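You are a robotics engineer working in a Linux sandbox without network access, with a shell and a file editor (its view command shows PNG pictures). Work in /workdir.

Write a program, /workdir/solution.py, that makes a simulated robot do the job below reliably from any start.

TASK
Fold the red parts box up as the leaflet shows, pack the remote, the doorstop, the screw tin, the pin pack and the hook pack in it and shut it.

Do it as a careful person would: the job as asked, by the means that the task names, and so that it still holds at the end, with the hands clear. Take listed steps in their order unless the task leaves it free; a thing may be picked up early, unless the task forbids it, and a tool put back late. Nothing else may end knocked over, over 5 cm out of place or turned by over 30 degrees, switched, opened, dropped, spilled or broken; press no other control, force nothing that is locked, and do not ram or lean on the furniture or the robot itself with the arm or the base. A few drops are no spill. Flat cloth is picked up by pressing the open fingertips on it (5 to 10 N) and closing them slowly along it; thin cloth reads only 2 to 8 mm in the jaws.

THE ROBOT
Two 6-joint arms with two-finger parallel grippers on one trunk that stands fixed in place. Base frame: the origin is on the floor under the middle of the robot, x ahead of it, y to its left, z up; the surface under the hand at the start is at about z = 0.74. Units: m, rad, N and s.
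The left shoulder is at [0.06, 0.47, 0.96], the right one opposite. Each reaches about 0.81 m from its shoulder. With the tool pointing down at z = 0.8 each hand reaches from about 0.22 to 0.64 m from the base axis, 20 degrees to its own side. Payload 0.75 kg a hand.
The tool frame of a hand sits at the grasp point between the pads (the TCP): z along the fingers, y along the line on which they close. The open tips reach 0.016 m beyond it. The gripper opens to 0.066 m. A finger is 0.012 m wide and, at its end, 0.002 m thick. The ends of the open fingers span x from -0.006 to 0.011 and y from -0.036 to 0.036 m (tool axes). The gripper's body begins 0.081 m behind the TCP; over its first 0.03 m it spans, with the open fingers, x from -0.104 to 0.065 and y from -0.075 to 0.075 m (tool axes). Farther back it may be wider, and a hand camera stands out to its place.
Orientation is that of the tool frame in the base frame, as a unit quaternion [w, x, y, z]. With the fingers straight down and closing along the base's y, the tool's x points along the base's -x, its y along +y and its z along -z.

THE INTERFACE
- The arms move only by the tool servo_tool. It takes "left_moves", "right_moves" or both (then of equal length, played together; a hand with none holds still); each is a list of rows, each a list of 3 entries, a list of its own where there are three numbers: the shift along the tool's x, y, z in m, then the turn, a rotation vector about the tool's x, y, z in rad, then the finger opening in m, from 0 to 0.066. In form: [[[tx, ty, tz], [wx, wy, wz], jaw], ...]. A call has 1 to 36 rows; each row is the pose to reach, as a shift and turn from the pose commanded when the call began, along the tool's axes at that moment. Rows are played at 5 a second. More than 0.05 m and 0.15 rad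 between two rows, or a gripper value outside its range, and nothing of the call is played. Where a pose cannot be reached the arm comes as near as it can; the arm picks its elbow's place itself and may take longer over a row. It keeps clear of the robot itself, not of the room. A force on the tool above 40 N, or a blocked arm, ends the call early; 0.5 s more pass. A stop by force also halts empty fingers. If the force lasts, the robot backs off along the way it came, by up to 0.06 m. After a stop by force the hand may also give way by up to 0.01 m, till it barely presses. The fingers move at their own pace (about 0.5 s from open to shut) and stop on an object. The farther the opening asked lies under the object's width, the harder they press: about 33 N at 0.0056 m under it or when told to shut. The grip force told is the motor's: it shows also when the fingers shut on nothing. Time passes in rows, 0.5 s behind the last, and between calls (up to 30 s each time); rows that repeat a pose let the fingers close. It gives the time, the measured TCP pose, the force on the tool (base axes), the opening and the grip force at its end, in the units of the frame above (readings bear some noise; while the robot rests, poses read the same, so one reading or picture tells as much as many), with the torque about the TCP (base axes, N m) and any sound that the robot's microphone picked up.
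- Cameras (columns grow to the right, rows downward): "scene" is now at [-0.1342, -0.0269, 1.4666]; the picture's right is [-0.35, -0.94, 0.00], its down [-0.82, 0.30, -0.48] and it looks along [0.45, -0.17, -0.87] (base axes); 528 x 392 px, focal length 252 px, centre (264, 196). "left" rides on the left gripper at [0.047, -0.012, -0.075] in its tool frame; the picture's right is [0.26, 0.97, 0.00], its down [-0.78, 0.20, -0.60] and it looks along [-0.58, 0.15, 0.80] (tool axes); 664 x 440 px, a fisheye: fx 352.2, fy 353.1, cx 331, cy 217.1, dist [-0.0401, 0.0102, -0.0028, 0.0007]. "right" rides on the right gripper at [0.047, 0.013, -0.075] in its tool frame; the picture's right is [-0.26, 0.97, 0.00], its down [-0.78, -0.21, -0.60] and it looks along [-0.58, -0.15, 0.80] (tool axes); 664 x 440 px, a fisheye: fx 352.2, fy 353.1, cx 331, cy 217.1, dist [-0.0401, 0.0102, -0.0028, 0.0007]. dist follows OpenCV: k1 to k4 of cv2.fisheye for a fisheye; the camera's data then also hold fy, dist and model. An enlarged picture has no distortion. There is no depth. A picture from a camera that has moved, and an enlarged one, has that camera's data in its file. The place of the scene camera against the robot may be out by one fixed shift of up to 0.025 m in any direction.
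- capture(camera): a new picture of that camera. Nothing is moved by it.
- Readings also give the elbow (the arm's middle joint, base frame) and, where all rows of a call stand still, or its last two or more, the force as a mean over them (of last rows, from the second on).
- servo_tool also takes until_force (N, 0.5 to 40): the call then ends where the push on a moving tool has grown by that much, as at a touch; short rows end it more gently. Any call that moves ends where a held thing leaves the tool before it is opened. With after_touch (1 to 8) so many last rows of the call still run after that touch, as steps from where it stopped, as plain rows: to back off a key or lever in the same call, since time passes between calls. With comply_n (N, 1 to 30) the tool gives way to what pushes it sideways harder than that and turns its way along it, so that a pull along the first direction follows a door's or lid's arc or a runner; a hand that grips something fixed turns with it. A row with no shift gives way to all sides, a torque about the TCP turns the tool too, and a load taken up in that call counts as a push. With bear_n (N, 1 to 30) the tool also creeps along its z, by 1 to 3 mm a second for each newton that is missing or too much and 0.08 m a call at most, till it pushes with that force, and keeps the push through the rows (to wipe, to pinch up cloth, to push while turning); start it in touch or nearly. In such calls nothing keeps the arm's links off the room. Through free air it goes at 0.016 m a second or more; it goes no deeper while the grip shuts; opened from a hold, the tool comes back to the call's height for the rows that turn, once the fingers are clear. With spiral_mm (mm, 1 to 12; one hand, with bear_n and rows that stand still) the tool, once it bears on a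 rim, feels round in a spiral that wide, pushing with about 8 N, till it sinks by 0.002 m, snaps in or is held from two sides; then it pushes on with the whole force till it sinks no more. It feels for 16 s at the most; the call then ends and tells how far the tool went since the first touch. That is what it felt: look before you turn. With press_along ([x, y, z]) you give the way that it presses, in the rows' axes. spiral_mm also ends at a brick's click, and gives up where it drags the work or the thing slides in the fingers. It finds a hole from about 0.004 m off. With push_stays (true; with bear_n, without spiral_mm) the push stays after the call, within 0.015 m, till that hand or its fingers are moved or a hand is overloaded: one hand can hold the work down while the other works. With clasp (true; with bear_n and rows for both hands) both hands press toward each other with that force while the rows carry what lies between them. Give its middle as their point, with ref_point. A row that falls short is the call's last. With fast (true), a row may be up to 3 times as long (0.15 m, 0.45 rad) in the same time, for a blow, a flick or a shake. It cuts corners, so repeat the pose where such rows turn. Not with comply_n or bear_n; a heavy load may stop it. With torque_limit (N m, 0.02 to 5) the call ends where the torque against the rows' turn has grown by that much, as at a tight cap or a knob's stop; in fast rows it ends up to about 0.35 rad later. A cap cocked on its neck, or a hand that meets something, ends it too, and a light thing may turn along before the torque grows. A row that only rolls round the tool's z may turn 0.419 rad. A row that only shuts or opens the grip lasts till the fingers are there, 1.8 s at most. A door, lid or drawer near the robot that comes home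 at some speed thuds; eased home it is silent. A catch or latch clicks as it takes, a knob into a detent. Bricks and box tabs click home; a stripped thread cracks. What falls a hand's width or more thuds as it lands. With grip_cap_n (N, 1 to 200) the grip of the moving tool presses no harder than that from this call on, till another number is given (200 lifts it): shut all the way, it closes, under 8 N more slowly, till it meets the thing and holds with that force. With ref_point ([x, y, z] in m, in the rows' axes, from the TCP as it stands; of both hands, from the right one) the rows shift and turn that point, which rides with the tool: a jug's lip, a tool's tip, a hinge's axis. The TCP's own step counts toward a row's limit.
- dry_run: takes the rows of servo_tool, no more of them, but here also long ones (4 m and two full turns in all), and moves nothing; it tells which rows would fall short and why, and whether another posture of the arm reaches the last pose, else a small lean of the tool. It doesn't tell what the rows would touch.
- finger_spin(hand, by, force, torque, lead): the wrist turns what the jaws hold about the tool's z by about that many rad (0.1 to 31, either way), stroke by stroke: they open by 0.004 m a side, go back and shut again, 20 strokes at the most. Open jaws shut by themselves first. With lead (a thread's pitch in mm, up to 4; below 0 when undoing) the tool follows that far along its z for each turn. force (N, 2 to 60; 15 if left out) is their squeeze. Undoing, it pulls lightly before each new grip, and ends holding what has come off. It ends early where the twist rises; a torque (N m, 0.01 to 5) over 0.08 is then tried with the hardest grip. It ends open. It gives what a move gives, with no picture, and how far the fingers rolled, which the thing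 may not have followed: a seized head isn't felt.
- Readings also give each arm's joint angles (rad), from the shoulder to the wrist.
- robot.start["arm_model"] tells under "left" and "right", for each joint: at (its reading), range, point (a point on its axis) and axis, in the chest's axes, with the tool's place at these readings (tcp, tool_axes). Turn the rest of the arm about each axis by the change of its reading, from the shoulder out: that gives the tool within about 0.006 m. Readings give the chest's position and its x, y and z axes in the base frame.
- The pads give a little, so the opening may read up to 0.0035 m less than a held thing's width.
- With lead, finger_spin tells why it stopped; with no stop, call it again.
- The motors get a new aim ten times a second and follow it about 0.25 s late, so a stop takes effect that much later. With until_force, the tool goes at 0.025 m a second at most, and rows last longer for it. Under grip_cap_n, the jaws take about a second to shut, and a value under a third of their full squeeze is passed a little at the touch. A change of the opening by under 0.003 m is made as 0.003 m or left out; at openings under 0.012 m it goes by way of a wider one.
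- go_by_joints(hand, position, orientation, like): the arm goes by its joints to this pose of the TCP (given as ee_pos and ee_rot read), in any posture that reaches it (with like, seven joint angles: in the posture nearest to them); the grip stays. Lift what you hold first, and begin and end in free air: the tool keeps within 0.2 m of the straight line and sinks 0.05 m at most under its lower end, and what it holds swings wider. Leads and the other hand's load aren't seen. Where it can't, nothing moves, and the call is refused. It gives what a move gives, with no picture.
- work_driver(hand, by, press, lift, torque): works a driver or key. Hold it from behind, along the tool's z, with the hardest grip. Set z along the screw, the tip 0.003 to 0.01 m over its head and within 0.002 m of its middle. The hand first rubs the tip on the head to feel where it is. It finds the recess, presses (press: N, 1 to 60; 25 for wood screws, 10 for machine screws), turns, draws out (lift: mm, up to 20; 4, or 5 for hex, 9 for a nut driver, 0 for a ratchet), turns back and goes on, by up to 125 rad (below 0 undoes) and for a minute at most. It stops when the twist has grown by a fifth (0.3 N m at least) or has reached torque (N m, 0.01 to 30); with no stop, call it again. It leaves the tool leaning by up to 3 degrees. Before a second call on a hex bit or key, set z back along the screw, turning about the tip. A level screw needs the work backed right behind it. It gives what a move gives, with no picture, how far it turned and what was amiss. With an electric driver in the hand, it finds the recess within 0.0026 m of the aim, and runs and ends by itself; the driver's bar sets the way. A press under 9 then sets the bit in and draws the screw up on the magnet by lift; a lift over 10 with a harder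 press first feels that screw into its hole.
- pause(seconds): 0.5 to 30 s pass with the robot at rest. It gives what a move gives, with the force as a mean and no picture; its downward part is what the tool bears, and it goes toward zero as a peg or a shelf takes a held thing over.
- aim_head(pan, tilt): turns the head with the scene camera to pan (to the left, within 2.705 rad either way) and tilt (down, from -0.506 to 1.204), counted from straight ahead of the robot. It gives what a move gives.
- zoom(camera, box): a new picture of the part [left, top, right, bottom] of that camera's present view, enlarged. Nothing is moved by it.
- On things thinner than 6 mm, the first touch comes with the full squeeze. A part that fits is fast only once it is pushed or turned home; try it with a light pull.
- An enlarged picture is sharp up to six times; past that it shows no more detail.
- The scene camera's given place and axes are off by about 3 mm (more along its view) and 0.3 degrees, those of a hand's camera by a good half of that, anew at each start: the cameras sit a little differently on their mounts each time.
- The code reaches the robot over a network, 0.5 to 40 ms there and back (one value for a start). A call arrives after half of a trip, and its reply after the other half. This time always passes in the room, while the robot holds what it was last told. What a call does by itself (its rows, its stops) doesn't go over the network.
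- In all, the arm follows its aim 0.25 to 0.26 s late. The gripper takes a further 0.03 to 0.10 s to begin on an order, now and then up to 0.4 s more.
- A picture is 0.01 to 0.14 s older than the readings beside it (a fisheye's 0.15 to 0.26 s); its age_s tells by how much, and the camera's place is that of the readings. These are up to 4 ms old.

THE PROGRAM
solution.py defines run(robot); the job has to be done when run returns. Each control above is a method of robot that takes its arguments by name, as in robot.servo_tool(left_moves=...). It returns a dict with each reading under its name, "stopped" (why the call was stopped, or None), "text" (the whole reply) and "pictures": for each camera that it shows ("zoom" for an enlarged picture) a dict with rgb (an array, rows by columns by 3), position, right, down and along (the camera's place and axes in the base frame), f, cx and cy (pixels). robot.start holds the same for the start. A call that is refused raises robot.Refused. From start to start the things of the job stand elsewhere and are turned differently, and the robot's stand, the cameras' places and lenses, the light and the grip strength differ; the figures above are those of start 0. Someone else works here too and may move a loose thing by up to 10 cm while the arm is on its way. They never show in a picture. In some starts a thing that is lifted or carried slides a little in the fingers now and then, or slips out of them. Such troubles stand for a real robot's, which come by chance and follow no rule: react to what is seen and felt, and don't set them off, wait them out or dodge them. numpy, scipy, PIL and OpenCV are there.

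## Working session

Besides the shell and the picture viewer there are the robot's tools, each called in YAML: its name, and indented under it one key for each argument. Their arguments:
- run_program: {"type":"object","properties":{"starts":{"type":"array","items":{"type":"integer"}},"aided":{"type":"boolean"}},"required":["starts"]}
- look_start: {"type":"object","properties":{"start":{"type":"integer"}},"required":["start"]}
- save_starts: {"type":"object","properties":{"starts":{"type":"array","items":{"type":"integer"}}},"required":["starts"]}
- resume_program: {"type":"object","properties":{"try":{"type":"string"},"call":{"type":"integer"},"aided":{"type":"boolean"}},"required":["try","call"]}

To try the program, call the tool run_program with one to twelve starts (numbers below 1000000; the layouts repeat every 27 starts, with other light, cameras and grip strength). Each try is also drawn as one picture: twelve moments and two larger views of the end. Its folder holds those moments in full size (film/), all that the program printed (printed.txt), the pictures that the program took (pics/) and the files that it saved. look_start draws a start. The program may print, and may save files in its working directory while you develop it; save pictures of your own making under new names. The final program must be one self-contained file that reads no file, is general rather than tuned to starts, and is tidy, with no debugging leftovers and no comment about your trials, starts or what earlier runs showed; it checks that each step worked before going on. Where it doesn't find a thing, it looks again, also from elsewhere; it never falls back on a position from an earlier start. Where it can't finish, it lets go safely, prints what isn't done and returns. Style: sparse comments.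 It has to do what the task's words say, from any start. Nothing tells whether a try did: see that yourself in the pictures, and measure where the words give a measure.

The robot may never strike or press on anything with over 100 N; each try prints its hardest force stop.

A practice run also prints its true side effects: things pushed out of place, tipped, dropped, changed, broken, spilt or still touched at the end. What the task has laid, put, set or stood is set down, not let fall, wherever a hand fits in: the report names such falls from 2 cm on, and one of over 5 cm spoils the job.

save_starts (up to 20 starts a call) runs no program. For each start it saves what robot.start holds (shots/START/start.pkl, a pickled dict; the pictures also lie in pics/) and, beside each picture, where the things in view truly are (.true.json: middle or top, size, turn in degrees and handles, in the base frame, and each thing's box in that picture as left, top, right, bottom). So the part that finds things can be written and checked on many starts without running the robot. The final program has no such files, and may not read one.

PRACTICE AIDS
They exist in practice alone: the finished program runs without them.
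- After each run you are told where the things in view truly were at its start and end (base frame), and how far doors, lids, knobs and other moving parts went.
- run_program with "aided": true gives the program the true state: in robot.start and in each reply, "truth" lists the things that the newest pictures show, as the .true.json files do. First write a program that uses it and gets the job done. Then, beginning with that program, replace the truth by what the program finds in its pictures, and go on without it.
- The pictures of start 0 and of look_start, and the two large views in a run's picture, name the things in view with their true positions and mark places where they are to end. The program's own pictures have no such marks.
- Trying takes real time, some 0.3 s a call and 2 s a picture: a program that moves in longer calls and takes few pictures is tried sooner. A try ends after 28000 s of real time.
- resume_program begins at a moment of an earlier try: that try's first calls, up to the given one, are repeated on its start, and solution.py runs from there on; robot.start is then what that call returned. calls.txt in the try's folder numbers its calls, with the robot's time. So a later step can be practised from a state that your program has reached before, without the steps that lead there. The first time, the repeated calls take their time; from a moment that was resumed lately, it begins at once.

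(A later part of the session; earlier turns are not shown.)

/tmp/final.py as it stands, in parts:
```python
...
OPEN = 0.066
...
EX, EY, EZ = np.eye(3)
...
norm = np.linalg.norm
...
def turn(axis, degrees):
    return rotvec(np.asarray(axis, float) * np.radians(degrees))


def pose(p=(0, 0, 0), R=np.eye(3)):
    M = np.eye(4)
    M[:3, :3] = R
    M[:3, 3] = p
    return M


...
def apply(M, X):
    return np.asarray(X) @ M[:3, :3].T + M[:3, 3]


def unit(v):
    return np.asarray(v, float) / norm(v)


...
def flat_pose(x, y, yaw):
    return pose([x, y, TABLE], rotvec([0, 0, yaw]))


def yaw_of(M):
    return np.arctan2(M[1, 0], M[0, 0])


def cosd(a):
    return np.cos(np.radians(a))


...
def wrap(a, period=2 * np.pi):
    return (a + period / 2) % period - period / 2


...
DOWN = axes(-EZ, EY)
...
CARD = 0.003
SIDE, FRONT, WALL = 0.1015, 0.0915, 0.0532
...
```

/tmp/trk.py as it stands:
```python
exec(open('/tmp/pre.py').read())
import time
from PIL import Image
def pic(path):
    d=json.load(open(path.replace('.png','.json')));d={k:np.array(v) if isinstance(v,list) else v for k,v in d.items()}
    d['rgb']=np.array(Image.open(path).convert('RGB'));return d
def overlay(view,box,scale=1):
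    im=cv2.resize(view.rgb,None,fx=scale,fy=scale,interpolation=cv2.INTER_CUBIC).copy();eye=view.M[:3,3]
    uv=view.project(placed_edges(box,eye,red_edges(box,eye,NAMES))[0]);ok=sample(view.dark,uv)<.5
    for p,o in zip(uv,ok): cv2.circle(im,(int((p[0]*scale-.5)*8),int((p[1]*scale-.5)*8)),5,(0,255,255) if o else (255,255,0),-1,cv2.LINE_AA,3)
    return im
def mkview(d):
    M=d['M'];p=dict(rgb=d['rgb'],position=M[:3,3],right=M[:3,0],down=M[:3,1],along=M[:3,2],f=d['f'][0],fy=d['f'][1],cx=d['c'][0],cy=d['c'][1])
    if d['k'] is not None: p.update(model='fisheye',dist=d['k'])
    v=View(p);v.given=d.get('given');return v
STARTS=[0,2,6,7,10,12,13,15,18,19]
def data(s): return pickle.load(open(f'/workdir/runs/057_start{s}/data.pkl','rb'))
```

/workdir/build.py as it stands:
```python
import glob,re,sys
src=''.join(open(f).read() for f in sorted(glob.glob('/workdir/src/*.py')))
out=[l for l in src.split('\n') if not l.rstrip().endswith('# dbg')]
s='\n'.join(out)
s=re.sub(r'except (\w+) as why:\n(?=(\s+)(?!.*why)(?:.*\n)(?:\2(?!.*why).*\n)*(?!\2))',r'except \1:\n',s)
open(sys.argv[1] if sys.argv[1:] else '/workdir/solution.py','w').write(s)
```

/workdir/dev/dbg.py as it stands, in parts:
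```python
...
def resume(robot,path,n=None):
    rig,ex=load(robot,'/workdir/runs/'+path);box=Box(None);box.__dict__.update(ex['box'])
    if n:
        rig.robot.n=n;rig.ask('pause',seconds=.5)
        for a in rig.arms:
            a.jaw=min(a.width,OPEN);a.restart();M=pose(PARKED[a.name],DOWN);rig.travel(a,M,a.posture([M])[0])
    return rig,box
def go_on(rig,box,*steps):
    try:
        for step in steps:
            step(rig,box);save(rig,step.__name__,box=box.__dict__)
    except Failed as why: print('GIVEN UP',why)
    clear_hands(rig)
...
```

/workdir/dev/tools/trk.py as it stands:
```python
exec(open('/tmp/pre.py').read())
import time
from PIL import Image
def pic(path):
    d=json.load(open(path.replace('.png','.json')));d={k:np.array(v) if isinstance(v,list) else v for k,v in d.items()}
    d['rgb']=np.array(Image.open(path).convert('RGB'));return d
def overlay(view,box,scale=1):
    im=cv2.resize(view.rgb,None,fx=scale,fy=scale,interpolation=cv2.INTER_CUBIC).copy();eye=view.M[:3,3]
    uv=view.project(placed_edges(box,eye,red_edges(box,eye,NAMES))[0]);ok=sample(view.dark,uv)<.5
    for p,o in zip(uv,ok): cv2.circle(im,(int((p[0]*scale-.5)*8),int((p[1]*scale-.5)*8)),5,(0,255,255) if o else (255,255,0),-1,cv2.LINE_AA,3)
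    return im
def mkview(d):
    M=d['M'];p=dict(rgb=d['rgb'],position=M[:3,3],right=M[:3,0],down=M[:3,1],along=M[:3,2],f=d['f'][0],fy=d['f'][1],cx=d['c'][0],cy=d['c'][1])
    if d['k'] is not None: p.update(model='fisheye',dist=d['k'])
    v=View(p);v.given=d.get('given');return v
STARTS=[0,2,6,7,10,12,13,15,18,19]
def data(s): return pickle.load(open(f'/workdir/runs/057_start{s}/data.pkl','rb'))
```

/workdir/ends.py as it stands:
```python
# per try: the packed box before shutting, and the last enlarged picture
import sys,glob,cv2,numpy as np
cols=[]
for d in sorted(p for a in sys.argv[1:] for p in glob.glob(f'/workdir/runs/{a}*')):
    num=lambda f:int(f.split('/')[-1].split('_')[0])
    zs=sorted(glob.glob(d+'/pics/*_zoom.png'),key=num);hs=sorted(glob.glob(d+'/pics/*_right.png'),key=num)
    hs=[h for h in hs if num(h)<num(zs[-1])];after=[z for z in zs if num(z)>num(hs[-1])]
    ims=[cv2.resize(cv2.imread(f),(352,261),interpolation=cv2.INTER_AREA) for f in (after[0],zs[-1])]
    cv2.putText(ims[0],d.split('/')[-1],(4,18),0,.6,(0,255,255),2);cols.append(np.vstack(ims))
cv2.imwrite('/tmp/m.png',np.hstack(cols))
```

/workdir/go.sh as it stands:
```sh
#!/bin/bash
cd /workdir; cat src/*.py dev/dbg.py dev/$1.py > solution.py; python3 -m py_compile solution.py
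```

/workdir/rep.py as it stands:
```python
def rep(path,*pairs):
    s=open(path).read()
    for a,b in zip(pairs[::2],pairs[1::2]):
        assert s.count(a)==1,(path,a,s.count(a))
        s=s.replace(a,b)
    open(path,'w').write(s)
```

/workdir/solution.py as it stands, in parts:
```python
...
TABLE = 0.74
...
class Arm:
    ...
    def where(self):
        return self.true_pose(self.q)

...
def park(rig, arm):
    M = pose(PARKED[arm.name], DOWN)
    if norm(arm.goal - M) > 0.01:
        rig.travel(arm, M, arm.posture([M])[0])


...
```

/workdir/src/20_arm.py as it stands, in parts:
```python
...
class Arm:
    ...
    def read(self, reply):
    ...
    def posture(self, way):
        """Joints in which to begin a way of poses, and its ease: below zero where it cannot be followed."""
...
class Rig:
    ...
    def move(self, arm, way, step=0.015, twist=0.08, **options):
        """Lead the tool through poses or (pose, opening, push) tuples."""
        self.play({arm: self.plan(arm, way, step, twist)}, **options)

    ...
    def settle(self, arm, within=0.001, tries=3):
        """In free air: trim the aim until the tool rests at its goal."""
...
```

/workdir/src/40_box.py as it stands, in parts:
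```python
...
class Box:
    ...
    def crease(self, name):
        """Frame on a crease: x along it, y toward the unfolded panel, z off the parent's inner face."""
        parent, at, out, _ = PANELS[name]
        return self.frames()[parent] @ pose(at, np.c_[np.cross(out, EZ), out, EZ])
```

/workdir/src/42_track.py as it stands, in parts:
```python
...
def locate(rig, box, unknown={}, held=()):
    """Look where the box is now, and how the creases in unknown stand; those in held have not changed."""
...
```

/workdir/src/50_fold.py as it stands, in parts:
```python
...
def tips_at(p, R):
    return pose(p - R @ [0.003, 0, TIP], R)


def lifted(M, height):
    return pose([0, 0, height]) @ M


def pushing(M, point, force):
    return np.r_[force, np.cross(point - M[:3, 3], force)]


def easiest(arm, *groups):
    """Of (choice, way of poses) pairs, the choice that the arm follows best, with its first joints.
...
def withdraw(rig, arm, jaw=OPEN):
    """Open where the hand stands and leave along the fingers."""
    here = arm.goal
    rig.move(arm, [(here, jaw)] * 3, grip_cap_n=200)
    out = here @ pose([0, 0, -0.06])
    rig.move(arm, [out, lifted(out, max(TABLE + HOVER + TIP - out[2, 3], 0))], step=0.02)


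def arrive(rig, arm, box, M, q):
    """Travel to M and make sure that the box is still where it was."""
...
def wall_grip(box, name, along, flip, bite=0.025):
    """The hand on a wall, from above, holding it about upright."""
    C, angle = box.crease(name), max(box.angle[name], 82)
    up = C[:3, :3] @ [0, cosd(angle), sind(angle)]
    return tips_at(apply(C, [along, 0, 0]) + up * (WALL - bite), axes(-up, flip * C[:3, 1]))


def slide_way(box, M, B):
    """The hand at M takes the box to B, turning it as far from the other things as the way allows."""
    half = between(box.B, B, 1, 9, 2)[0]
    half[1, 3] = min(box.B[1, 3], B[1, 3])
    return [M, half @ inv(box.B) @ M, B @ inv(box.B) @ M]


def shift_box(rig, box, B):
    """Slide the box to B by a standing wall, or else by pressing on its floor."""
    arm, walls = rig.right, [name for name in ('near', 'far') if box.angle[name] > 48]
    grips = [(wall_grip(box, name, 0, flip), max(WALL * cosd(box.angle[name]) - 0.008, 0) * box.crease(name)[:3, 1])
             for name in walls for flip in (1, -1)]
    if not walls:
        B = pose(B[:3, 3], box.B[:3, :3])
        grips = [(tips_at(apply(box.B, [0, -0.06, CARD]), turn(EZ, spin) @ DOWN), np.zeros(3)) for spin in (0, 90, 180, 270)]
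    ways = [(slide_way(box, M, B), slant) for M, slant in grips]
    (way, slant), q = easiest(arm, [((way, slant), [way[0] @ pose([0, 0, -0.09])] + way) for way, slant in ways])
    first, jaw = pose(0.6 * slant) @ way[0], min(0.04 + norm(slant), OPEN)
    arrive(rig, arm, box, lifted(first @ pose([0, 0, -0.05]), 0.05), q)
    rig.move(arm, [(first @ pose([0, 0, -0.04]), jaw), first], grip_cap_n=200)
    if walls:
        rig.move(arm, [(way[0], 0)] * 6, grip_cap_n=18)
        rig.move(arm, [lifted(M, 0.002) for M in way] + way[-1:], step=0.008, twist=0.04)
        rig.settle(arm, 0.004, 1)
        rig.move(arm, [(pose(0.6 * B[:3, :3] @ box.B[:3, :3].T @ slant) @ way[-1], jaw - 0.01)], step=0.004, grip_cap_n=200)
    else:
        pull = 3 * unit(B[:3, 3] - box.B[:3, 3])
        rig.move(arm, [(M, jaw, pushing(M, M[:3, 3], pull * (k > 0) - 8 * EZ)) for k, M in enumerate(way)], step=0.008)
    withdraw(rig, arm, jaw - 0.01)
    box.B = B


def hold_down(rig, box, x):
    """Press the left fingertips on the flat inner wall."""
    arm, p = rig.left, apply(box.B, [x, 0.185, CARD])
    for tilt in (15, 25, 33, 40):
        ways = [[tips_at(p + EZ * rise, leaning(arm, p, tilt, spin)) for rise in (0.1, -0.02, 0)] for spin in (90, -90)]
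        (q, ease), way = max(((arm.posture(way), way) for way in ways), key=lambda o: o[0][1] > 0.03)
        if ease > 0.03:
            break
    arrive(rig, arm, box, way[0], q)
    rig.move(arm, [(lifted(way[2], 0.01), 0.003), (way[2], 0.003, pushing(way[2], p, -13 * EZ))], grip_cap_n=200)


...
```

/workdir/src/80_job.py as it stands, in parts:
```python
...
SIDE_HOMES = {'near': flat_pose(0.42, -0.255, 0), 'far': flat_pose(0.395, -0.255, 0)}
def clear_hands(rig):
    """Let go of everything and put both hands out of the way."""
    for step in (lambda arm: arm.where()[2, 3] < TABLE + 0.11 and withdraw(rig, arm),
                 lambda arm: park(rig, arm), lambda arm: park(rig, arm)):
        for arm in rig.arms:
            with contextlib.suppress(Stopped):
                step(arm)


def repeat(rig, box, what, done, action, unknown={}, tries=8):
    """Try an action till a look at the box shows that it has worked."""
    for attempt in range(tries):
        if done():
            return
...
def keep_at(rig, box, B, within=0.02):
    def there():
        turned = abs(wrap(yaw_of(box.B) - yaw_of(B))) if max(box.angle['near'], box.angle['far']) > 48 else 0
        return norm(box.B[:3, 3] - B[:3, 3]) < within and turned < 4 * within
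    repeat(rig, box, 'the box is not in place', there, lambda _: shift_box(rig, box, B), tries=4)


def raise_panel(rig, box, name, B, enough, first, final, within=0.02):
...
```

```bash
cd /workdir && python3 - <<'E'
from rep import rep
s=open('src/50_fold.py').read()
a=s.index('def shift_box'); b=s.index('def hold_down')
new='''def push_box(rig, box, B):
    """Slide the empty box to the place of B by pressing on its floor."""
    arm, B = rig.right, pose(B[:3, 3], box.B[:3, :3])
    ways = [slide_way(box, tips_at(apply(box.B, [0, -0.06, CARD]), turn(EZ, spin) @ DOWN), B) for spin in (0, 90, 180, 270)]
    way, q = easiest(arm, [(way, [lifted(way[0], 0.09)] + way) for way in ways])
    arrive(rig, arm, box, lifted(way[0], 0.1), q)
    rig.move(arm, [(lifted(way[0], 0.04), 0.04), way[0]], grip_cap_n=200)
    pull = 3 * unit(B[:3, 3] - box.B[:3, 3])
    rig.move(arm, [(M, 0.04, pushing(M, M[:3, 3], pull * (k > 0) - 8 * EZ)) for k, M in enumerate(way)], step=0.008)
    withdraw(rig, arm, 0.03)
    box.B = B


def shift_box(rig, box, B):
    """Slide the box to B by a standing wall, or by its floor while no such wall is in reach."""
    arm, walls = rig.right, [name for name in ('near', 'far') if box.angle[name] > 48]
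    ways = [(slide_way(box, wall_grip(box, name, 0, flip), B), max(WALL * cosd(box.angle[name]) - 0.008, 0) * box.crease(name)[:3, 1])
            for name in walls for flip in (1, -1)]
    options = [((way, slant), [way[0] @ pose([0, 0, -0.09])] + way) for way, slant in ways]
    if len(walls) < 2 and not any(arm.posture(way)[1] > 0 for _, way in options):
        return push_box(rig, box, B)
    (way, slant), q = easiest(arm, options)
    first, jaw = pose(0.6 * slant) @ way[0], min(0.04 + norm(slant), OPEN)
    arrive(rig, arm, box, lifted(first @ pose([0, 0, -0.05]), 0.05), q)
    rig.move(arm, [(first @ pose([0, 0, -0.04]), jaw), first], grip_cap_n=200)
    rig.move(arm, [(way[0], 0)] * 6, grip_cap_n=18)
    rig.move(arm, [lifted(M, 0.002) for M in way] + way[-1:], step=0.008, twist=0.04)
    rig.settle(arm, 0.004, 1)
    rig.move(arm, [(pose(0.6 * B[:3, :3] @ box.B[:3, :3].T @ slant) @ way[-1], jaw - 0.01)], step=0.004, grip_cap_n=200)
    withdraw(rig, arm, jaw - 0.01)
    box.B = B


'''
open('src/50_fold.py','w').write(s[:a]+new+s[b:])
rep('src/80_job.py','''    def there():
        turned = abs(wrap(yaw_of(box.B) - yaw_of(B))) if max(box.angle['near'], box.angle['far']) > 48 else 0
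        return norm(box.B[:3, 3] - B[:3, 3]) < within and turned < 4 * within
    repeat(rig, box, 'the box is not in place', there, lambda _: shift_box(rig, box, B), tries=4)
''','''    def there(limit=within):
        turned = abs(wrap(yaw_of(box.B) - yaw_of(B))) if max(box.angle['near'], box.angle['far']) > 48 else 0
        return norm(box.B[:3, 3] - B[:3, 3]) < limit and turned < 4 * limit
    try:
        repeat(rig, box, 'the box is not in place', there, lambda _: shift_box(rig, box, B), tries=4)
    except Failed:
        if not there(2 * within):
            raise
''')
E
cat dev/e35.py; cat > dev/e37.py <<'E'
def run(robot):
    rig,box=resume(robot,'083_start57/ck_survey.pkl',223)
    box.B=flat_pose(0.365,-0.255,0);box.angle.update(near=81,far=30)
    locate(rig,box,{'far':(0,112)})
    def rest(rig,box): raise_panel(rig, box, 'far', SIDE_HOMES['far'], 77, 115, 138)
    go_on(rig,box,rest,fold_ears)
E
./go.sh e37
```

```text
def run(robot):
    rig,box=resume(robot,'079_start30/ck_fold_lid_edges.pkl',704)
    QUIET.extend(['front','inner','top','near front ear','far front ear','near back ear','far back ear','near','far'])
    go_on(rig,box,pack_things,shut_box)
```

resume_program:
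  try: "082_start57"
  call: 223
  aided: true

```text
start 57: the program ran to its end; ended at 517 s after 90 calls; force stops 2, the hardest at 42 N; side effects: none; picture: runs/084_start57/film.png
truly, at the start (base frame, m): red parts box middle [0.464, -0.28, 0.741], turned -157.0 degrees; remote middle [0.345, 0.003, 0.749], turned -79.0 degrees; red parts box inside top [0.465, -0.281, 0.743], turned -157.0 degrees; doorstop middle [0.602, 0.108, 0.751], turned 44.0 degrees; screw tin middle [0.411, 0.081, 0.75], turned 95.0 degrees; pin pack middle [0.307, 0.135, 0.75], turned 117.0 degrees; hook pack middle [0.572, -0.055, 0.75], turned -132.0 degrees; red parts box front wall middle [0.418, -0.171, 0.741], turned to -0.0 degrees (shut 90.0, open 0.0); red parts box wall top middle [0.407, -0.143, 0.741], turned to -0.0 degrees (shut 90.0, open 0.0); red parts box right front ear middle [0.301, -0.221, 0.741], turned to -0.0 degrees (shut 90.0, open 0.0); red parts box inner wall middle [0.396, -0.116, 0.741], turned to -0.0 degrees (shut 90.0, open 0.0); red parts box right side middle [0.346, -0.329, 0.741], turned to 0.0 degrees (shut 90.0, open 0.0); top hub middle [0.33, 0.24, 0.756], turned 90.0 degrees; red parts box left front ear middle [0.537, -0.122, 0.741], turned to -0.0 degrees (shut 90.0, open 0.0); red parts box left side middle [0.582, -0.23, 0.741], turned to 0.0 degrees (shut 90.0, open 0.0); red parts box back wall middle [0.51, -0.389, 0.741], turned to -0.0 degrees (shut 90.0, open 0.0)
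truly, at the end (base frame, m): red parts box middle [0.378, -0.22, 0.742], turned -178.0 degrees; remote middle [0.344, 0.009, 0.749], turned -83.0 degrees; red parts box inside top [0.378, -0.221, 0.743], turned -178.0 degrees; doorstop middle [0.602, 0.108, 0.751], turned 44.0 degrees; screw tin middle [0.411, 0.081, 0.75], turned 95.0 degrees; pin pack middle [0.307, 0.135, 0.75], turned 117.0 degrees; hook pack middle [0.572, -0.055, 0.75], turned -132.0 degrees; worn brake middle [0.33, 0.425, 0.756], turned 90.0 degrees; red parts box lid flap middle [0.388, -0.559, 0.742], turned to 0.0 degrees (shut 90.0, open 0.0); tension knob middle [0.33, 0.33, 0.752], turned 90.0 degrees; red parts box right lid wing middle [0.267, -0.458, 0.742], turned to 0.0 degrees (shut 90.0, open 0.0); top hub middle [0.33, 0.24, 0.756], turned 90.0 degrees; red parts box lid middle [0.385, -0.451, 0.741], turned to 0.0 degrees (shut 90.0, open 0.0); film dispenser stand middle [0.455, 0.375, 0.817], turned -90.0 degrees; red parts box left lid wing middle [0.503, -0.451, 0.742], turned to 0.2 degrees (shut 90.0, open 0.0); red parts box right back ear middle [0.304, -0.31, 0.772], turned to 89.5 degrees (shut 90.0, open 0.0)
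truly, parts that move: red parts box front wall turns from 90 (shut) to 0 (open) degrees: -0 at the start, -1.9 to 0.3 on the way, 0 at the end; red parts box wall top turns from 90 (shut) to 0 (open) degrees: -0 at the start, -0.2 to 0.6 on the way, -0 at the end; red parts box right front ear turns from 90 (shut) to 0 (open) degrees: -0 at the start, -11.4 to 155.2 on the way, 89.2 at the end; red parts box inner wall turns from 90 (shut) to 0 (open) degrees: -0 at the start, -0 to 0.9 on the way, 0 at the end; red parts box right side turns from 90 (shut) to 0 (open) degrees: 0 at the start, 0 to 140.1 on the way, 81.5 at the end; red parts box left front ear turns from 90 (shut) to 0 (open) degrees: -0 at the start, -7.4 to 149.1 on the way, 85.4 at the end; red parts box left side turns from 90 (shut) to 0 (open) degrees: 0 at the start, 0 to 138.2 on the way, 80.2 at the end; red parts box back wall turns from 90 (shut) to 0 (open) degrees: -0 at the start, -1.2 to 0.1 on the way, -0.1 at the end
 [0.396, -0.249, 0.741] 0/0 far=86 near=81
pinch -1.0 34 0.0542   anchor [  0.  -14.8   1.7] rot [-0.7 -0.4  0.3] Fz 21.3 w 0.0474 4.6 | [0.395, -0.249, 0.741] 0/0 far=43 near=81
want 115/40/0.0187     anchor [ -0.2 -14.1   1.4] rot [-0.1  0.1  0.3] Fz 27.6 w 0.0155 0.1 | [0.396, -0.249, 0.741] 0/0 far=118 near=81
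left                   anchor [ -0.2 -12.9 118.8] rot [-0.2 -0.2  0. ] Fz -6.3 w 0.0508 0.0 | [0.394, -0.249, 0.742] 0/0 far=60 near=81
   locate 0.99 [ 0.393 -0.254] -0.5 near=80 far=61 | T [0.394, -0.249, 0.742] 0/0 
STEP the far is not up 1 t=366
flip -1 0
touch                  anchor [ -0.5 -34.3   1.9] rot [ 0.  -0.2 -0.1] Fz 24.9 w 0.066 1.3 | [0.394, -0.249, 0.741] 0/0 far=60 near=81
want 138/40/0.0212     anchor [ -0.4 -34.8   1.6] rot [-0.4 -0.   0.1] Fz 26.8 w 0.0205 2.9 | [0.394, -0.249, 0.741] 0/0 far=138 fbe=-7 ffe=-7 near=81
left                   anchor [  0.4 -34.5 119.6] rot [ 0.  -0.1 -0.2] Fz -6.2 w 0.0654 0.0 | [0.391, -0.249, 0.742] 0/0 far=80 near=81
   locate 0.99 [ 0.39  -0.254] -0.5 near=80 far=80 | T [0.391, -0.249, 0.742] 0/0 
CHECKPOINT rest call 260
STEP the near back ear is not in 0 t=388
   grip 0.0022 [3.1 0.7 1.8] [0.39, -0.25, 0.742] 0/0 near=89 D405 [-0. -1.  0.]
   locate 0.99 [ 0.389 -0.255] -0.6 near=81 nbe=90 far=80 | T [0.392, -0.25, 0.742] 0/0 far=80 near=81 nbe=90
STEP the far back ear is not in 0 t=418
   grip 0.0022 [-1.6 -0.6  0.9] [0.391, -0.251, 0.742] 0/0 far=90 D405 [0. 1. 0.]
   locate 0.97 [ 0.389 -0.256] -0.9 near=81 nbe=90 far=80 fbe=89 | T [0.391, -0.251, 0.742] 0/0 far=80 near=81 nbe=90
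STEP the far front ear is not in 0 t=443
   grip 0.0022 [-7.5 -5.1  1.7] [0.391, -0.252, 0.742] 0/0 far=91 fbe=89 ffe=1 near=81 D405 [ 0. -1.  0.]
   locate 0.96 [ 0.391 -0.256] -0.5 near=81 nbe=89 far=80 ffe=86 fbe=89 | T [0.393, -0.251, 0.742] 0/0 far=80 ffe=86 front=-2 inner=1 near=81 nbe=90 top=1
STEP the near front ear is not in 0 t=468
   locate 0.95 [ 0.381 -0.236] -0.2  | T [0.383, -0.231, 0.742] 0/0 far=80 fbe=89 ffe=86 near=81 nbe=90
   stopped: the box has moved
   locate 0.95 [ 0.382 -0.236] -0.2 near=80 nbe=90 far=80 ffe=85 fbe=89 | T [0.383, -0.231, 0.742] 0/0 nbe=90
STEP the near front ear is not in 1 t=480
   grip 0.0022 [-1.7 -2.1  4.9] [0.384, -0.232, 0.742] 0/0 far=80 ffe=86 near=90 nbe=90 D405 [0.0054 1.     0.    ]
   locate 0.94 [ 0.382 -0.237] -0.7 near=81 nfe=89 nbe=90 far=80 ffe=85 fbe=89 | T [0.383, -0.232, 0.742] 0/0 far=80 fbe=89 ffe=86 near=82 nfe=89
CHECKPOINT fold_ears call 313
```

```bash
cd /workdir && python3 - <<'E'
from rep import rep
rep('src/80_job.py','''    for step in (lambda arm: arm.where()[2, 3] < TABLE + 0.11 and withdraw(rig, arm),
                 lambda arm: park(rig, arm), lambda arm: park(rig, arm)):
        for arm in rig.arms:
            with contextlib.suppress(Stopped):
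                step(arm)
''','''    for arm in rig.arms:
        if arm.where()[2, 3] < TABLE + 0.11:
            shut_on_nothing = arm.width < 0.005 and arm.squeeze < 1 and arm.jaw > 0
            with contextlib.suppress(Stopped):
                withdraw(rig, arm, arm.jaw if shut_on_nothing else OPEN)
    for arm in rig.arms * 2:
        with contextlib.suppress(Stopped):
            park(rig, arm)
''')
E
python3 build.py && python3 dev/tools/lint.py; cp solution.py dev/final_v2.py; wc -l solution.py; grep -n "dbg\|truth\|print(" solution.py
```

```text
unused globals ['run']
unused attrs set()
unused methods Failed []
unused methods Stopped []
unused methods View []
unused methods Arm []
unused methods Rig []
unused methods Box []
unused methods Section []
unused methods Clutter []
[]
1991 solution.py
1990:        print(f'Given up: {why}. Not done: {", ".join(to_do)}.')
```

run_program:
  starts: [23,24,25,26]

```text
start 23: the program ran to its end; ended at 1294 s after 808 calls; force stops 1, the hardest at 40 N; side effects: none; picture: runs/085_start23/film.png
truly, at the start (base frame, m): red parts box middle [0.396, -0.29, 0.741], turned 157.0 degrees; remote middle [0.348, 0.06, 0.749], turned -55.0 degrees; red parts box inside top [0.396, -0.291, 0.743], turned 157.0 degrees; doorstop middle [0.481, 0.14, 0.751], turned -174.0 degrees; screw tin middle [0.49, 0.038, 0.75], turned 16.0 degrees; pin pack middle [0.332, 0.174, 0.75], turned -90.0 degrees; hook pack middle [0.634, 0.076, 0.75], turned 161.0 degrees; red parts box right front ear middle [0.323, -0.132, 0.741], turned to -0.0 degrees (shut 90.0, open 0.0); red parts box wall top middle [0.453, -0.153, 0.741], turned to -0.0 degrees (shut 90.0, open 0.0); red parts box front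 wall middle [0.442, -0.18, 0.741], turned to -0.0 degrees (shut 90.0, open 0.0); red parts box inner wall middle [0.465, -0.126, 0.741], turned to -0.0 degrees (shut 90.0, open 0.0); red parts box right side middle [0.278, -0.24, 0.741], turned to 0.0 degrees (shut 90.0, open 0.0); top hub middle [0.33, 0.24, 0.756], turned 90.0 degrees; new brake middle [0.44, 0.24, 0.756], turned 90.0 degrees; narrow film roll middle [0.54, 0.24, 0.79], turned 90.0 degrees; red parts box left front ear middle [0.56, -0.23, 0.741], turned to -0.0 degrees (shut 90.0, open 0.0)
truly, at the end (base frame, m): red parts box middle [0.384, -0.178, 0.741], turned -180.0 degrees; red parts box inside top [0.384, -0.18, 0.743], turned -180.0 degrees; hook pack middle [0.331, -0.218, 0.753], turned -180.0 degrees; worn brake middle [0.33, 0.425, 0.756], turned 90.0 degrees; tension knob middle [0.33, 0.33, 0.752], turned 90.0 degrees; top hub middle [0.33, 0.24, 0.756], turned 90.0 degrees; film dispenser stand middle [0.455, 0.375, 0.817], turned -90.0 degrees; new brake middle [0.44, 0.24, 0.756], turned 90.0 degrees; scrap tray middle [0.48, 0.528, 0.754], turned -90.0 degrees
truly, parts that move: red parts box right front ear turns from 90 (shut) to 0 (open) degrees: -0 at the start, -9.6 to 149.8 on the way, 89.6 at the end; red parts box wall top turns from 90 (shut) to 0 (open) degrees: -0 at the start, -0.2 to 79.6 on the way, 78.2 at the end; red parts box front wall turns from 90 (shut) to 0 (open) degrees: -0 at the start, -2.2 to 92.6 on the way, 89.6 at the end; red parts box inner wall turns from 90 (shut) to 0 (open) degrees: -0 at the start, -0 to 155 on the way, 100.9 at the end; red parts box right side turns from 90 (shut) to 0 (open) degrees: 0 at the start, 0 to 139.3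 on the way, 88.6 at the end; red parts box left front ear turns from 90 (shut) to 0 (open) degrees: -0 at the start, -13.9 to 149.3 on the way, 89.6 at the end; red parts box right back ear turns from 90 (shut) to 0 (open) degrees: 0 at the start, -9.6 to 155.7 on the way, 90.8 at the end; red parts box lid flap turns from 90 (shut) to 0 (open) degrees: 0 at the start, 0 to 119.4 on the way, 86.2 at the end

start 24: the program ran to its end; ended at 1238 s after 757 calls; force stops 1, the hardest at 40 N; side effects: none; picture: runs/085_start24/film.png
truly, at the start (base frame, m): red parts box middle [0.45, -0.306, 0.741], turned -172.0 degrees; remote middle [0.402, -0.046, 0.749], turned -82.0 degrees; red parts box inside top [0.451, -0.308, 0.743], turned -172.0 degrees; doorstop middle [0.301, 0.023, 0.751], turned 2.0 degrees; screw tin middle [0.396, 0.057, 0.75], turned -113.0 degrees; pin pack middle [0.599, 0.118, 0.75], turned -94.0 degrees; hook pack middle [0.578, -0.057, 0.75], turned 74.0 degrees; top hub middle [0.33, 0.19, 0.756], turned 90.0 degrees; red parts box right front ear middle [0.308, -0.207, 0.741], turned to -0.0 degrees (shut 90.0, open 0.0); red parts box front wall middle [0.434, -0.189, 0.741], turned to -0.0 degrees (shut 90.0, open 0.0); red parts box wall top middle [0.43, -0.159, 0.741], turned to -0.0 degrees (shut 90.0, open 0.0); red parts box inner wall middle [0.426, -0.13, 0.741], turned to -0.0 degrees (shut 90.0, open 0.0); red parts box right side middle [0.323, -0.323, 0.741], turned to 0.0 degrees (shut 90.0, open 0.0); new brake middle [0.44, 0.19, 0.756], turned 90.0 degrees; narrow film roll middle [0.54, 0.19, 0.79], turned 90.0 degrees; tension knob middle [0.33, 0.28, 0.752], turned 90.0 degrees
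truly, at the end (base frame, m): red parts box middle [0.384, -0.185, 0.741], turned 179.0 degrees; remote middle [0.439, -0.186, 0.752], turned 179.0 degrees; red parts box inside top [0.384, -0.187, 0.743], turned 179.0 degrees; doorstop middle [0.387, -0.162, 0.754], turned 90.0 degrees; screw tin middle [0.391, -0.239, 0.753], turned 128.0 degrees; pin pack middle [0.599, 0.118, 0.75], turned -94.0 degrees; hook pack middle [0.332, -0.224, 0.753], turned -1.0 degrees; worn brake middle [0.33, 0.375, 0.756], turned 90.0 degrees; red parts box lid flap middle [0.381, -0.511, 0.762], turned to 69.8 degrees (shut 90.0, open 0.0); tension knob middle [0.33, 0.28, 0.752], turned 90.0 degrees; red parts box right lid wing middle [0.284, -0.419, 0.762], turned to 87.0 degrees (shut 90.0, open 0.0); red parts box lid middle [0.382, -0.417, 0.741], turned to -0.0 degrees (shut 90.0, open 0.0); top hub middle [0.33, 0.19, 0.756], turned 90.0 degrees; film dispenser stand middle [0.455, 0.325, 0.817], turned -90.0 degrees; red parts box left lid wing middle [0.478, -0.421, 0.762], turned to 93.0 degrees (shut 90.0, open 0.0); scrap tray middle [0.48, 0.478, 0.754], turned -90.0 degrees
truly, parts that move: red parts box right front ear turns from 90 (shut) to 0 (open) degrees: -0 at the start, -16.1 to 149.8 on the way, 89.6 at the end; red parts box front wall turns from 90 (shut) to 0 (open) degrees: -0 at the start, -0.5 to 91.4 on the way, 89.6 at the end; red parts box wall top turns from 90 (shut) to 0 (open) degrees: -0 at the start, -0.1 to 79.6 on the way, 77.9 at the end; red parts box inner wall turns from 90 (shut) to 0 (open) degrees: -0 at the start, -0 to 154.6 on the way, 101.1 at the end; red parts box right side turns from 90 (shut) to 0 (open) degrees: 0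 at the start, 0 to 142 on the way, 88.6 at the end; red parts box left front ear turns from 90 (shut) to 0 (open) degrees: -0 at the start, -12.4 to 149.7 on the way, 89.6 at the end; red parts box right back ear turns from 90 (shut) to 0 (open) degrees: 0 at the start, -16.1 to 155.6 on the way, 89 at the end; red parts box back wall turns from 90 (shut) to 0 (open) degrees: -0 at the start, -0.9 to 0.1 on the way, 0 at the end
Given up: not packed: pin pack. Not done: pack the things, shut the lid.

start 25: the program ran to its end; ended at 1421 s after 872 calls; force stops 1, the hardest at 41 N; side effects: none; picture: runs/085_start25/film.png
truly, at the start (base frame, m): red parts box middle [0.44, -0.281, 0.741], turned -158.0 degrees; remote middle [0.407, 0.006, 0.749], turned 105.0 degrees; red parts box inside top [0.441, -0.283, 0.743], turned -158.0 degrees; doorstop middle [0.349, 0.189, 0.751], turned -155.0 degrees; screw tin middle [0.467, 0.146, 0.75], turned 66.0 degrees; pin pack middle [0.562, -0.031, 0.75], turned 60.0 degrees; hook pack middle [0.589, 0.178, 0.75], turned 114.0 degrees; red parts box front wall middle [0.396, -0.172, 0.741], turned to -0.0 degrees (shut 90.0, open 0.0); red parts box wall top middle [0.385, -0.144, 0.741], turned to -0.0 degrees (shut 90.0, open 0.0); red parts box inner wall middle [0.374, -0.117, 0.741], turned to -0.0 degrees (shut 90.0, open 0.0); red parts box left side middle [0.559, -0.234, 0.741], turned to 0.0 degrees (shut 90.0, open 0.0); red parts box left front ear middle [0.515, -0.125, 0.741], turned to -0.0 degrees (shut 90.0, open 0.0); red parts box right side middle [0.321, -0.329, 0.741], turned to 0.0 degrees (shut 90.0, open 0.0); red parts box right front ear middle [0.277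, -0.22, 0.741], turned to -0.0 degrees (shut 90.0, open 0.0); red parts box back wall middle [0.484, -0.391, 0.741], turned to -0.0 degrees (shut 90.0, open 0.0); top hub middle [0.33, 0.29, 0.756], turned 90.0 degrees
truly, at the end (base frame, m): red parts box inside top [0.392, -0.173, 0.743], turned -179.0 degrees; hook pack middle [0.34, -0.212, 0.753], turned 1.0 degrees; tension knob middle [0.33, 0.38, 0.752], turned 90.0 degrees; worn brake middle [0.33, 0.475, 0.756], turned 90.0 degrees; top hub middle [0.33, 0.29, 0.756], turned 90.0 degrees; film dispenser stand middle [0.455, 0.425, 0.817], turned -90.0 degrees; new brake middle [0.44, 0.29, 0.756], turned 90.0 degrees; scrap tray middle [0.48, 0.578, 0.754], turned -90.0 degrees
truly, parts that move: red parts box front wall turns from 90 (shut) to 0 (open) degrees: -0 at the start, -2.3 to 93.1 on the way, 89.5 at the end; red parts box wall top turns from 90 (shut) to 0 (open) degrees: -0 at the start, -0.2 to 80.6 on the way, 80.2 at the end; red parts box inner wall turns from 90 (shut) to 0 (open) degrees: -0 at the start, -0 to 155 on the way, 98.9 at the end; red parts box left side turns from 90 (shut) to 0 (open) degrees: 0 at the start, 0 to 140.1 on the way, 89.4 at the end; red parts box left front ear turns from 90 (shut) to 0 (open) degrees: -0 at the start, -11.4 to 149.7 on the way, 89.6 at the end; red parts box right side turns from 90 (shut) to 0 (open) degrees: 0 at the start, 0 to 142.4 on the way, 88.6 at the end; red parts box right front ear turns from 90 (shut) to 0 (open) degrees: -0 at the start, -17.1 to 149.4 on the way, 89.6 at the end; red parts box back wall turns from 90 (shut) to 0 (open) degrees: -0 at the start, -1 to 90.5 on the way, 90.4 at the end

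start 26: the program ran to its end; ended at 1526 s after 1073 calls; force stops 0; side effects: none; picture: runs/085_start26/film.png
truly, at the start (base frame, m): red parts box middle [0.448, -0.384, 0.741], turned -163.0 degrees; remote middle [0.321, -0.097, 0.749], turned -111.0 degrees; red parts box inside top [0.448, -0.386, 0.743], turned -163.0 degrees; doorstop middle [0.29, 0.008, 0.751], turned -8.0 degrees; screw tin middle [0.558, 0.053, 0.75], turned 118.0 degrees; pin pack middle [0.577, -0.05, 0.75], turned -87.0 degrees; hook pack middle [0.404, 0.004, 0.75], turned 62.0 degrees; red parts box right front ear middle [0.291, -0.31, 0.741], turned to -0.0 degrees (shut 90.0, open 0.0); red parts box wall top middle [0.404, -0.243, 0.741], turned to -0.0 degrees (shut 90.0, open 0.0); red parts box inner wall middle [0.395, -0.215, 0.741], turned to -0.0 degrees (shut 90.0, open 0.0); red parts box front wall middle [0.413, -0.271, 0.741], turned to -0.0 degrees (shut 90.0, open 0.0); top hub middle [0.33, 0.14, 0.756], turned 90.0 degrees; red parts box right side middle [0.325, -0.422, 0.741], turned to 0.0 degrees (shut 90.0, open 0.0); red parts box left front ear middle [0.536, -0.234, 0.741], turned to -0.0 degrees (shut 90.0, open 0.0); new brake middle [0.44, 0.14, 0.756], turned 90.0 degrees; tension knob middle [0.33, 0.23, 0.752], turned 90.0 degrees
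truly, at the end (base frame, m): red parts box middle [0.387, -0.177, 0.741], turned -180.0 degrees; remote middle [0.447, -0.18, 0.752], turned 3.0 degrees; red parts box inside top [0.387, -0.178, 0.743], turned -180.0 degrees; doorstop middle [0.389, -0.154, 0.754], turned -90.0 degrees; screw tin middle [0.389, -0.232, 0.753], turned 21.0 degrees; pin pack middle [0.333, -0.145, 0.753], turned 0.0 degrees; hook pack middle [0.327, -0.215, 0.753], turned -3.0 degrees; worn brake middle [0.33, 0.325, 0.756], turned 90.0 degrees; tension knob middle [0.33, 0.23, 0.752], turned 90.0 degrees; scrap tray middle [0.48, 0.428, 0.754], turned -90.0 degrees; film dispenser stand middle [0.455, 0.275, 0.817], turned -90.0 degrees; top hub middle [0.33, 0.14, 0.756], turned 90.0 degrees
truly, parts that move: red parts box right front ear turns from 90 (shut) to 0 (open) degrees: -0 at the start, -12.7 to 150 on the way, 89.6 at the end; red parts box wall top turns from 90 (shut) to 0 (open) degrees: -0 at the start, -0.2 to 79.5 on the way, 78.8 at the end; red parts box inner wall turns from 90 (shut) to 0 (open) degrees: -0 at the start, -0 to 154.8 on the way, 100.3 at the end; red parts box front wall turns from 90 (shut) to 0 (open) degrees: -0 at the start, -1.7 to 90.6 on the way, 89.6 at the end; red parts box right side turns from 90 (shut) to 0 (open) degrees: 0 at the start, 0 to 140.8 on the way, 88.6 at the end; red parts box left front ear turns from 90 (shut) to 0 (open) degrees: -0 at the start, -7.5 to 149.2 on the way, 89.6 at the end; red parts box left side turns from 90 (shut) to 0 (open) degrees: 0 at the start, 0 to 138.3 on the way, 89.5 at the end; red parts box right back ear turns from 90 (shut) to 0 (open) degrees: 0 at the start, -12.7 to 155.3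 on the way, 91.1 at the end
```

```bash
cd /workdir && cmp solution.py dev/final_v2.py && echo same-as-v2; python3 ends.py 085; for d in runs/085*; do echo $d; cat $d/printed.txt; done
```

```text
same-as-v2
runs/085_start23
runs/085_start24
Given up: not packed: pin pack. Not done: pack the things, shut the lid.
runs/085_start25
runs/085_start26
```

View /tmp/m.png

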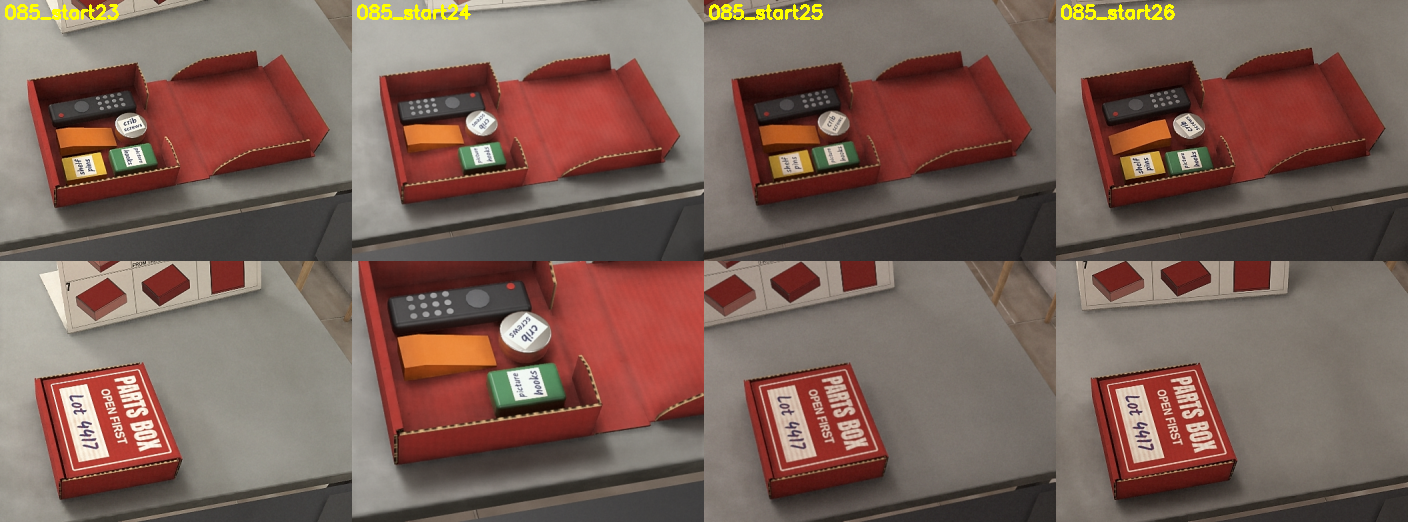

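View /workdir/runs/085_start24/film.png

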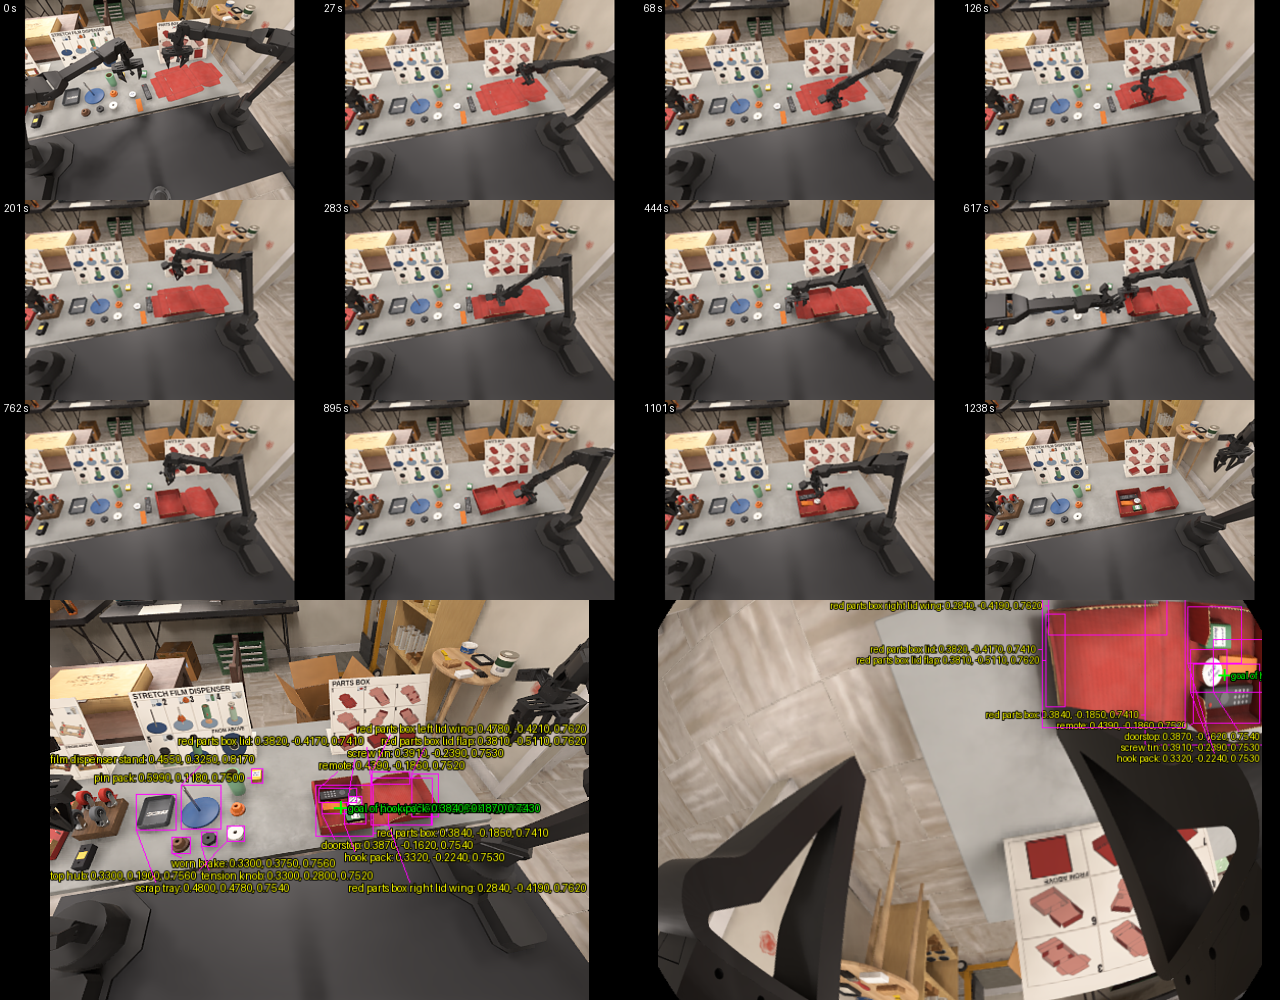

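```bash
cd /workdir && tail -22 runs/085_start24/calls.txt | tr '\n' ';'; ls runs/085_start24/pics | grep png | sort -n | tail -22 | tr '\n' ' '; cat /tmp/t6.py | head -60; ls /tmp/*.py dev/tools dev | tr '\n' ' '
```

```text
736 1211.6 s servo_tool;737 1211.6 s capture;738 1213.3 s servo_tool;739 1216.8 s servo_tool;740 1219.2 s servo_tool;741 1223.7 s servo_tool;742 1224.5 s servo_tool;743 1226.5 s servo_tool;744 1228.4 s servo_tool;745 1229.8 s servo_tool;746 1230.9 s servo_tool;747 1233.1 s servo_tool;748 1234.5 s servo_tool;749 1236.7 s go_by_joints;750 1236.7 s zoom;751 1237.1 s zoom;752 1237.1 s zoom;753 1237.2 s zoom;754 1237.3 s zoom;755 1237.4 s zoom;756 1237.5 s zoom;757 1237.6 s zoom;758_zoom.png 759_zoom.png 762_right.png 766_right.png 781_zoom.png 782_zoom.png 783_zoom.png 784_zoom.png 785_zoom.png 786_zoom.png 787_zoom.png 788_zoom.png 791_right.png 794_right.png 808_zoom.png 809_zoom.png 810_zoom.png 811_zoom.png 812_zoom.png 813_zoom.png 814_zoom.png 815_zoom.png exec(open('/tmp/trk.py').read())
def locs(run):
    out=[]
    with open(f'/workdir/runs/{run}/locates.pkl','rb') as f:
        while True:
            try: out.append(pickle.load(f))
            except EOFError: break
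    zs=sorted(glob.glob(f'/workdir/runs/{run}/pics/*_zoom.png'),key=lambda f:int(f.split('/')[-1].split('_')[0]))
    for d in out:
        d['file']=zs[d['zoom']-1]
    return out
def prior(d):
    b=Box(d['B']);b.angle=dict(d['angle']);b.fixed=set(d['fixed']);v=View(pic(d['file']));v.M=d['shift']@v.M;return v,b
/tmp/a.py /tmp/b.py /tmp/c.py /tmp/c1.py /tmp/d.py /tmp/e.py /tmp/ed.py /tmp/f.py /tmp/f2.py /tmp/f3.py /tmp/final.py /tmp/k.py /tmp/lay.py /tmp/pre.py /tmp/r1.py /tmp/t.py /tmp/t1.py /tmp/t10.py /tmp/t11.py /tmp/t12.py /tmp/t2.py /tmp/t3.py /tmp/t4.py /tmp/t5.py /tmp/t6.py /tmp/t7.py /tmp/t8.py /tmp/t9.py /tmp/top.py /tmp/trk.py  dev: all_truth.pkl base.py cal.pkl dbg.py e1.py e10.py e11.py e12.py e13.py e14.py e15.py e16.py e17.py e18.py e19.py e2.py e20.py e21.py e22.py e23.py e24.py e25.py e26.py e27.py e28.py e29.py e3.py e30.py e31.py e32.py e33.py e34.py e35.py e36.py e37.py e38.py e4.py e5.py e6.py e7.py e8.py e9.py final_v1.py final_v2.py fit1.py full.py kin.py lay.py layouts.py poses.pkl tools  dev/tools: lint.py pre.py t1.py t2.py t3.py trk.py 
```

save_starts:
  starts: [24]

```text
shots/24: start.pkl, pics/000_scene.true.json, pics/000_right.true.json, pics/000_left.true.json
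```

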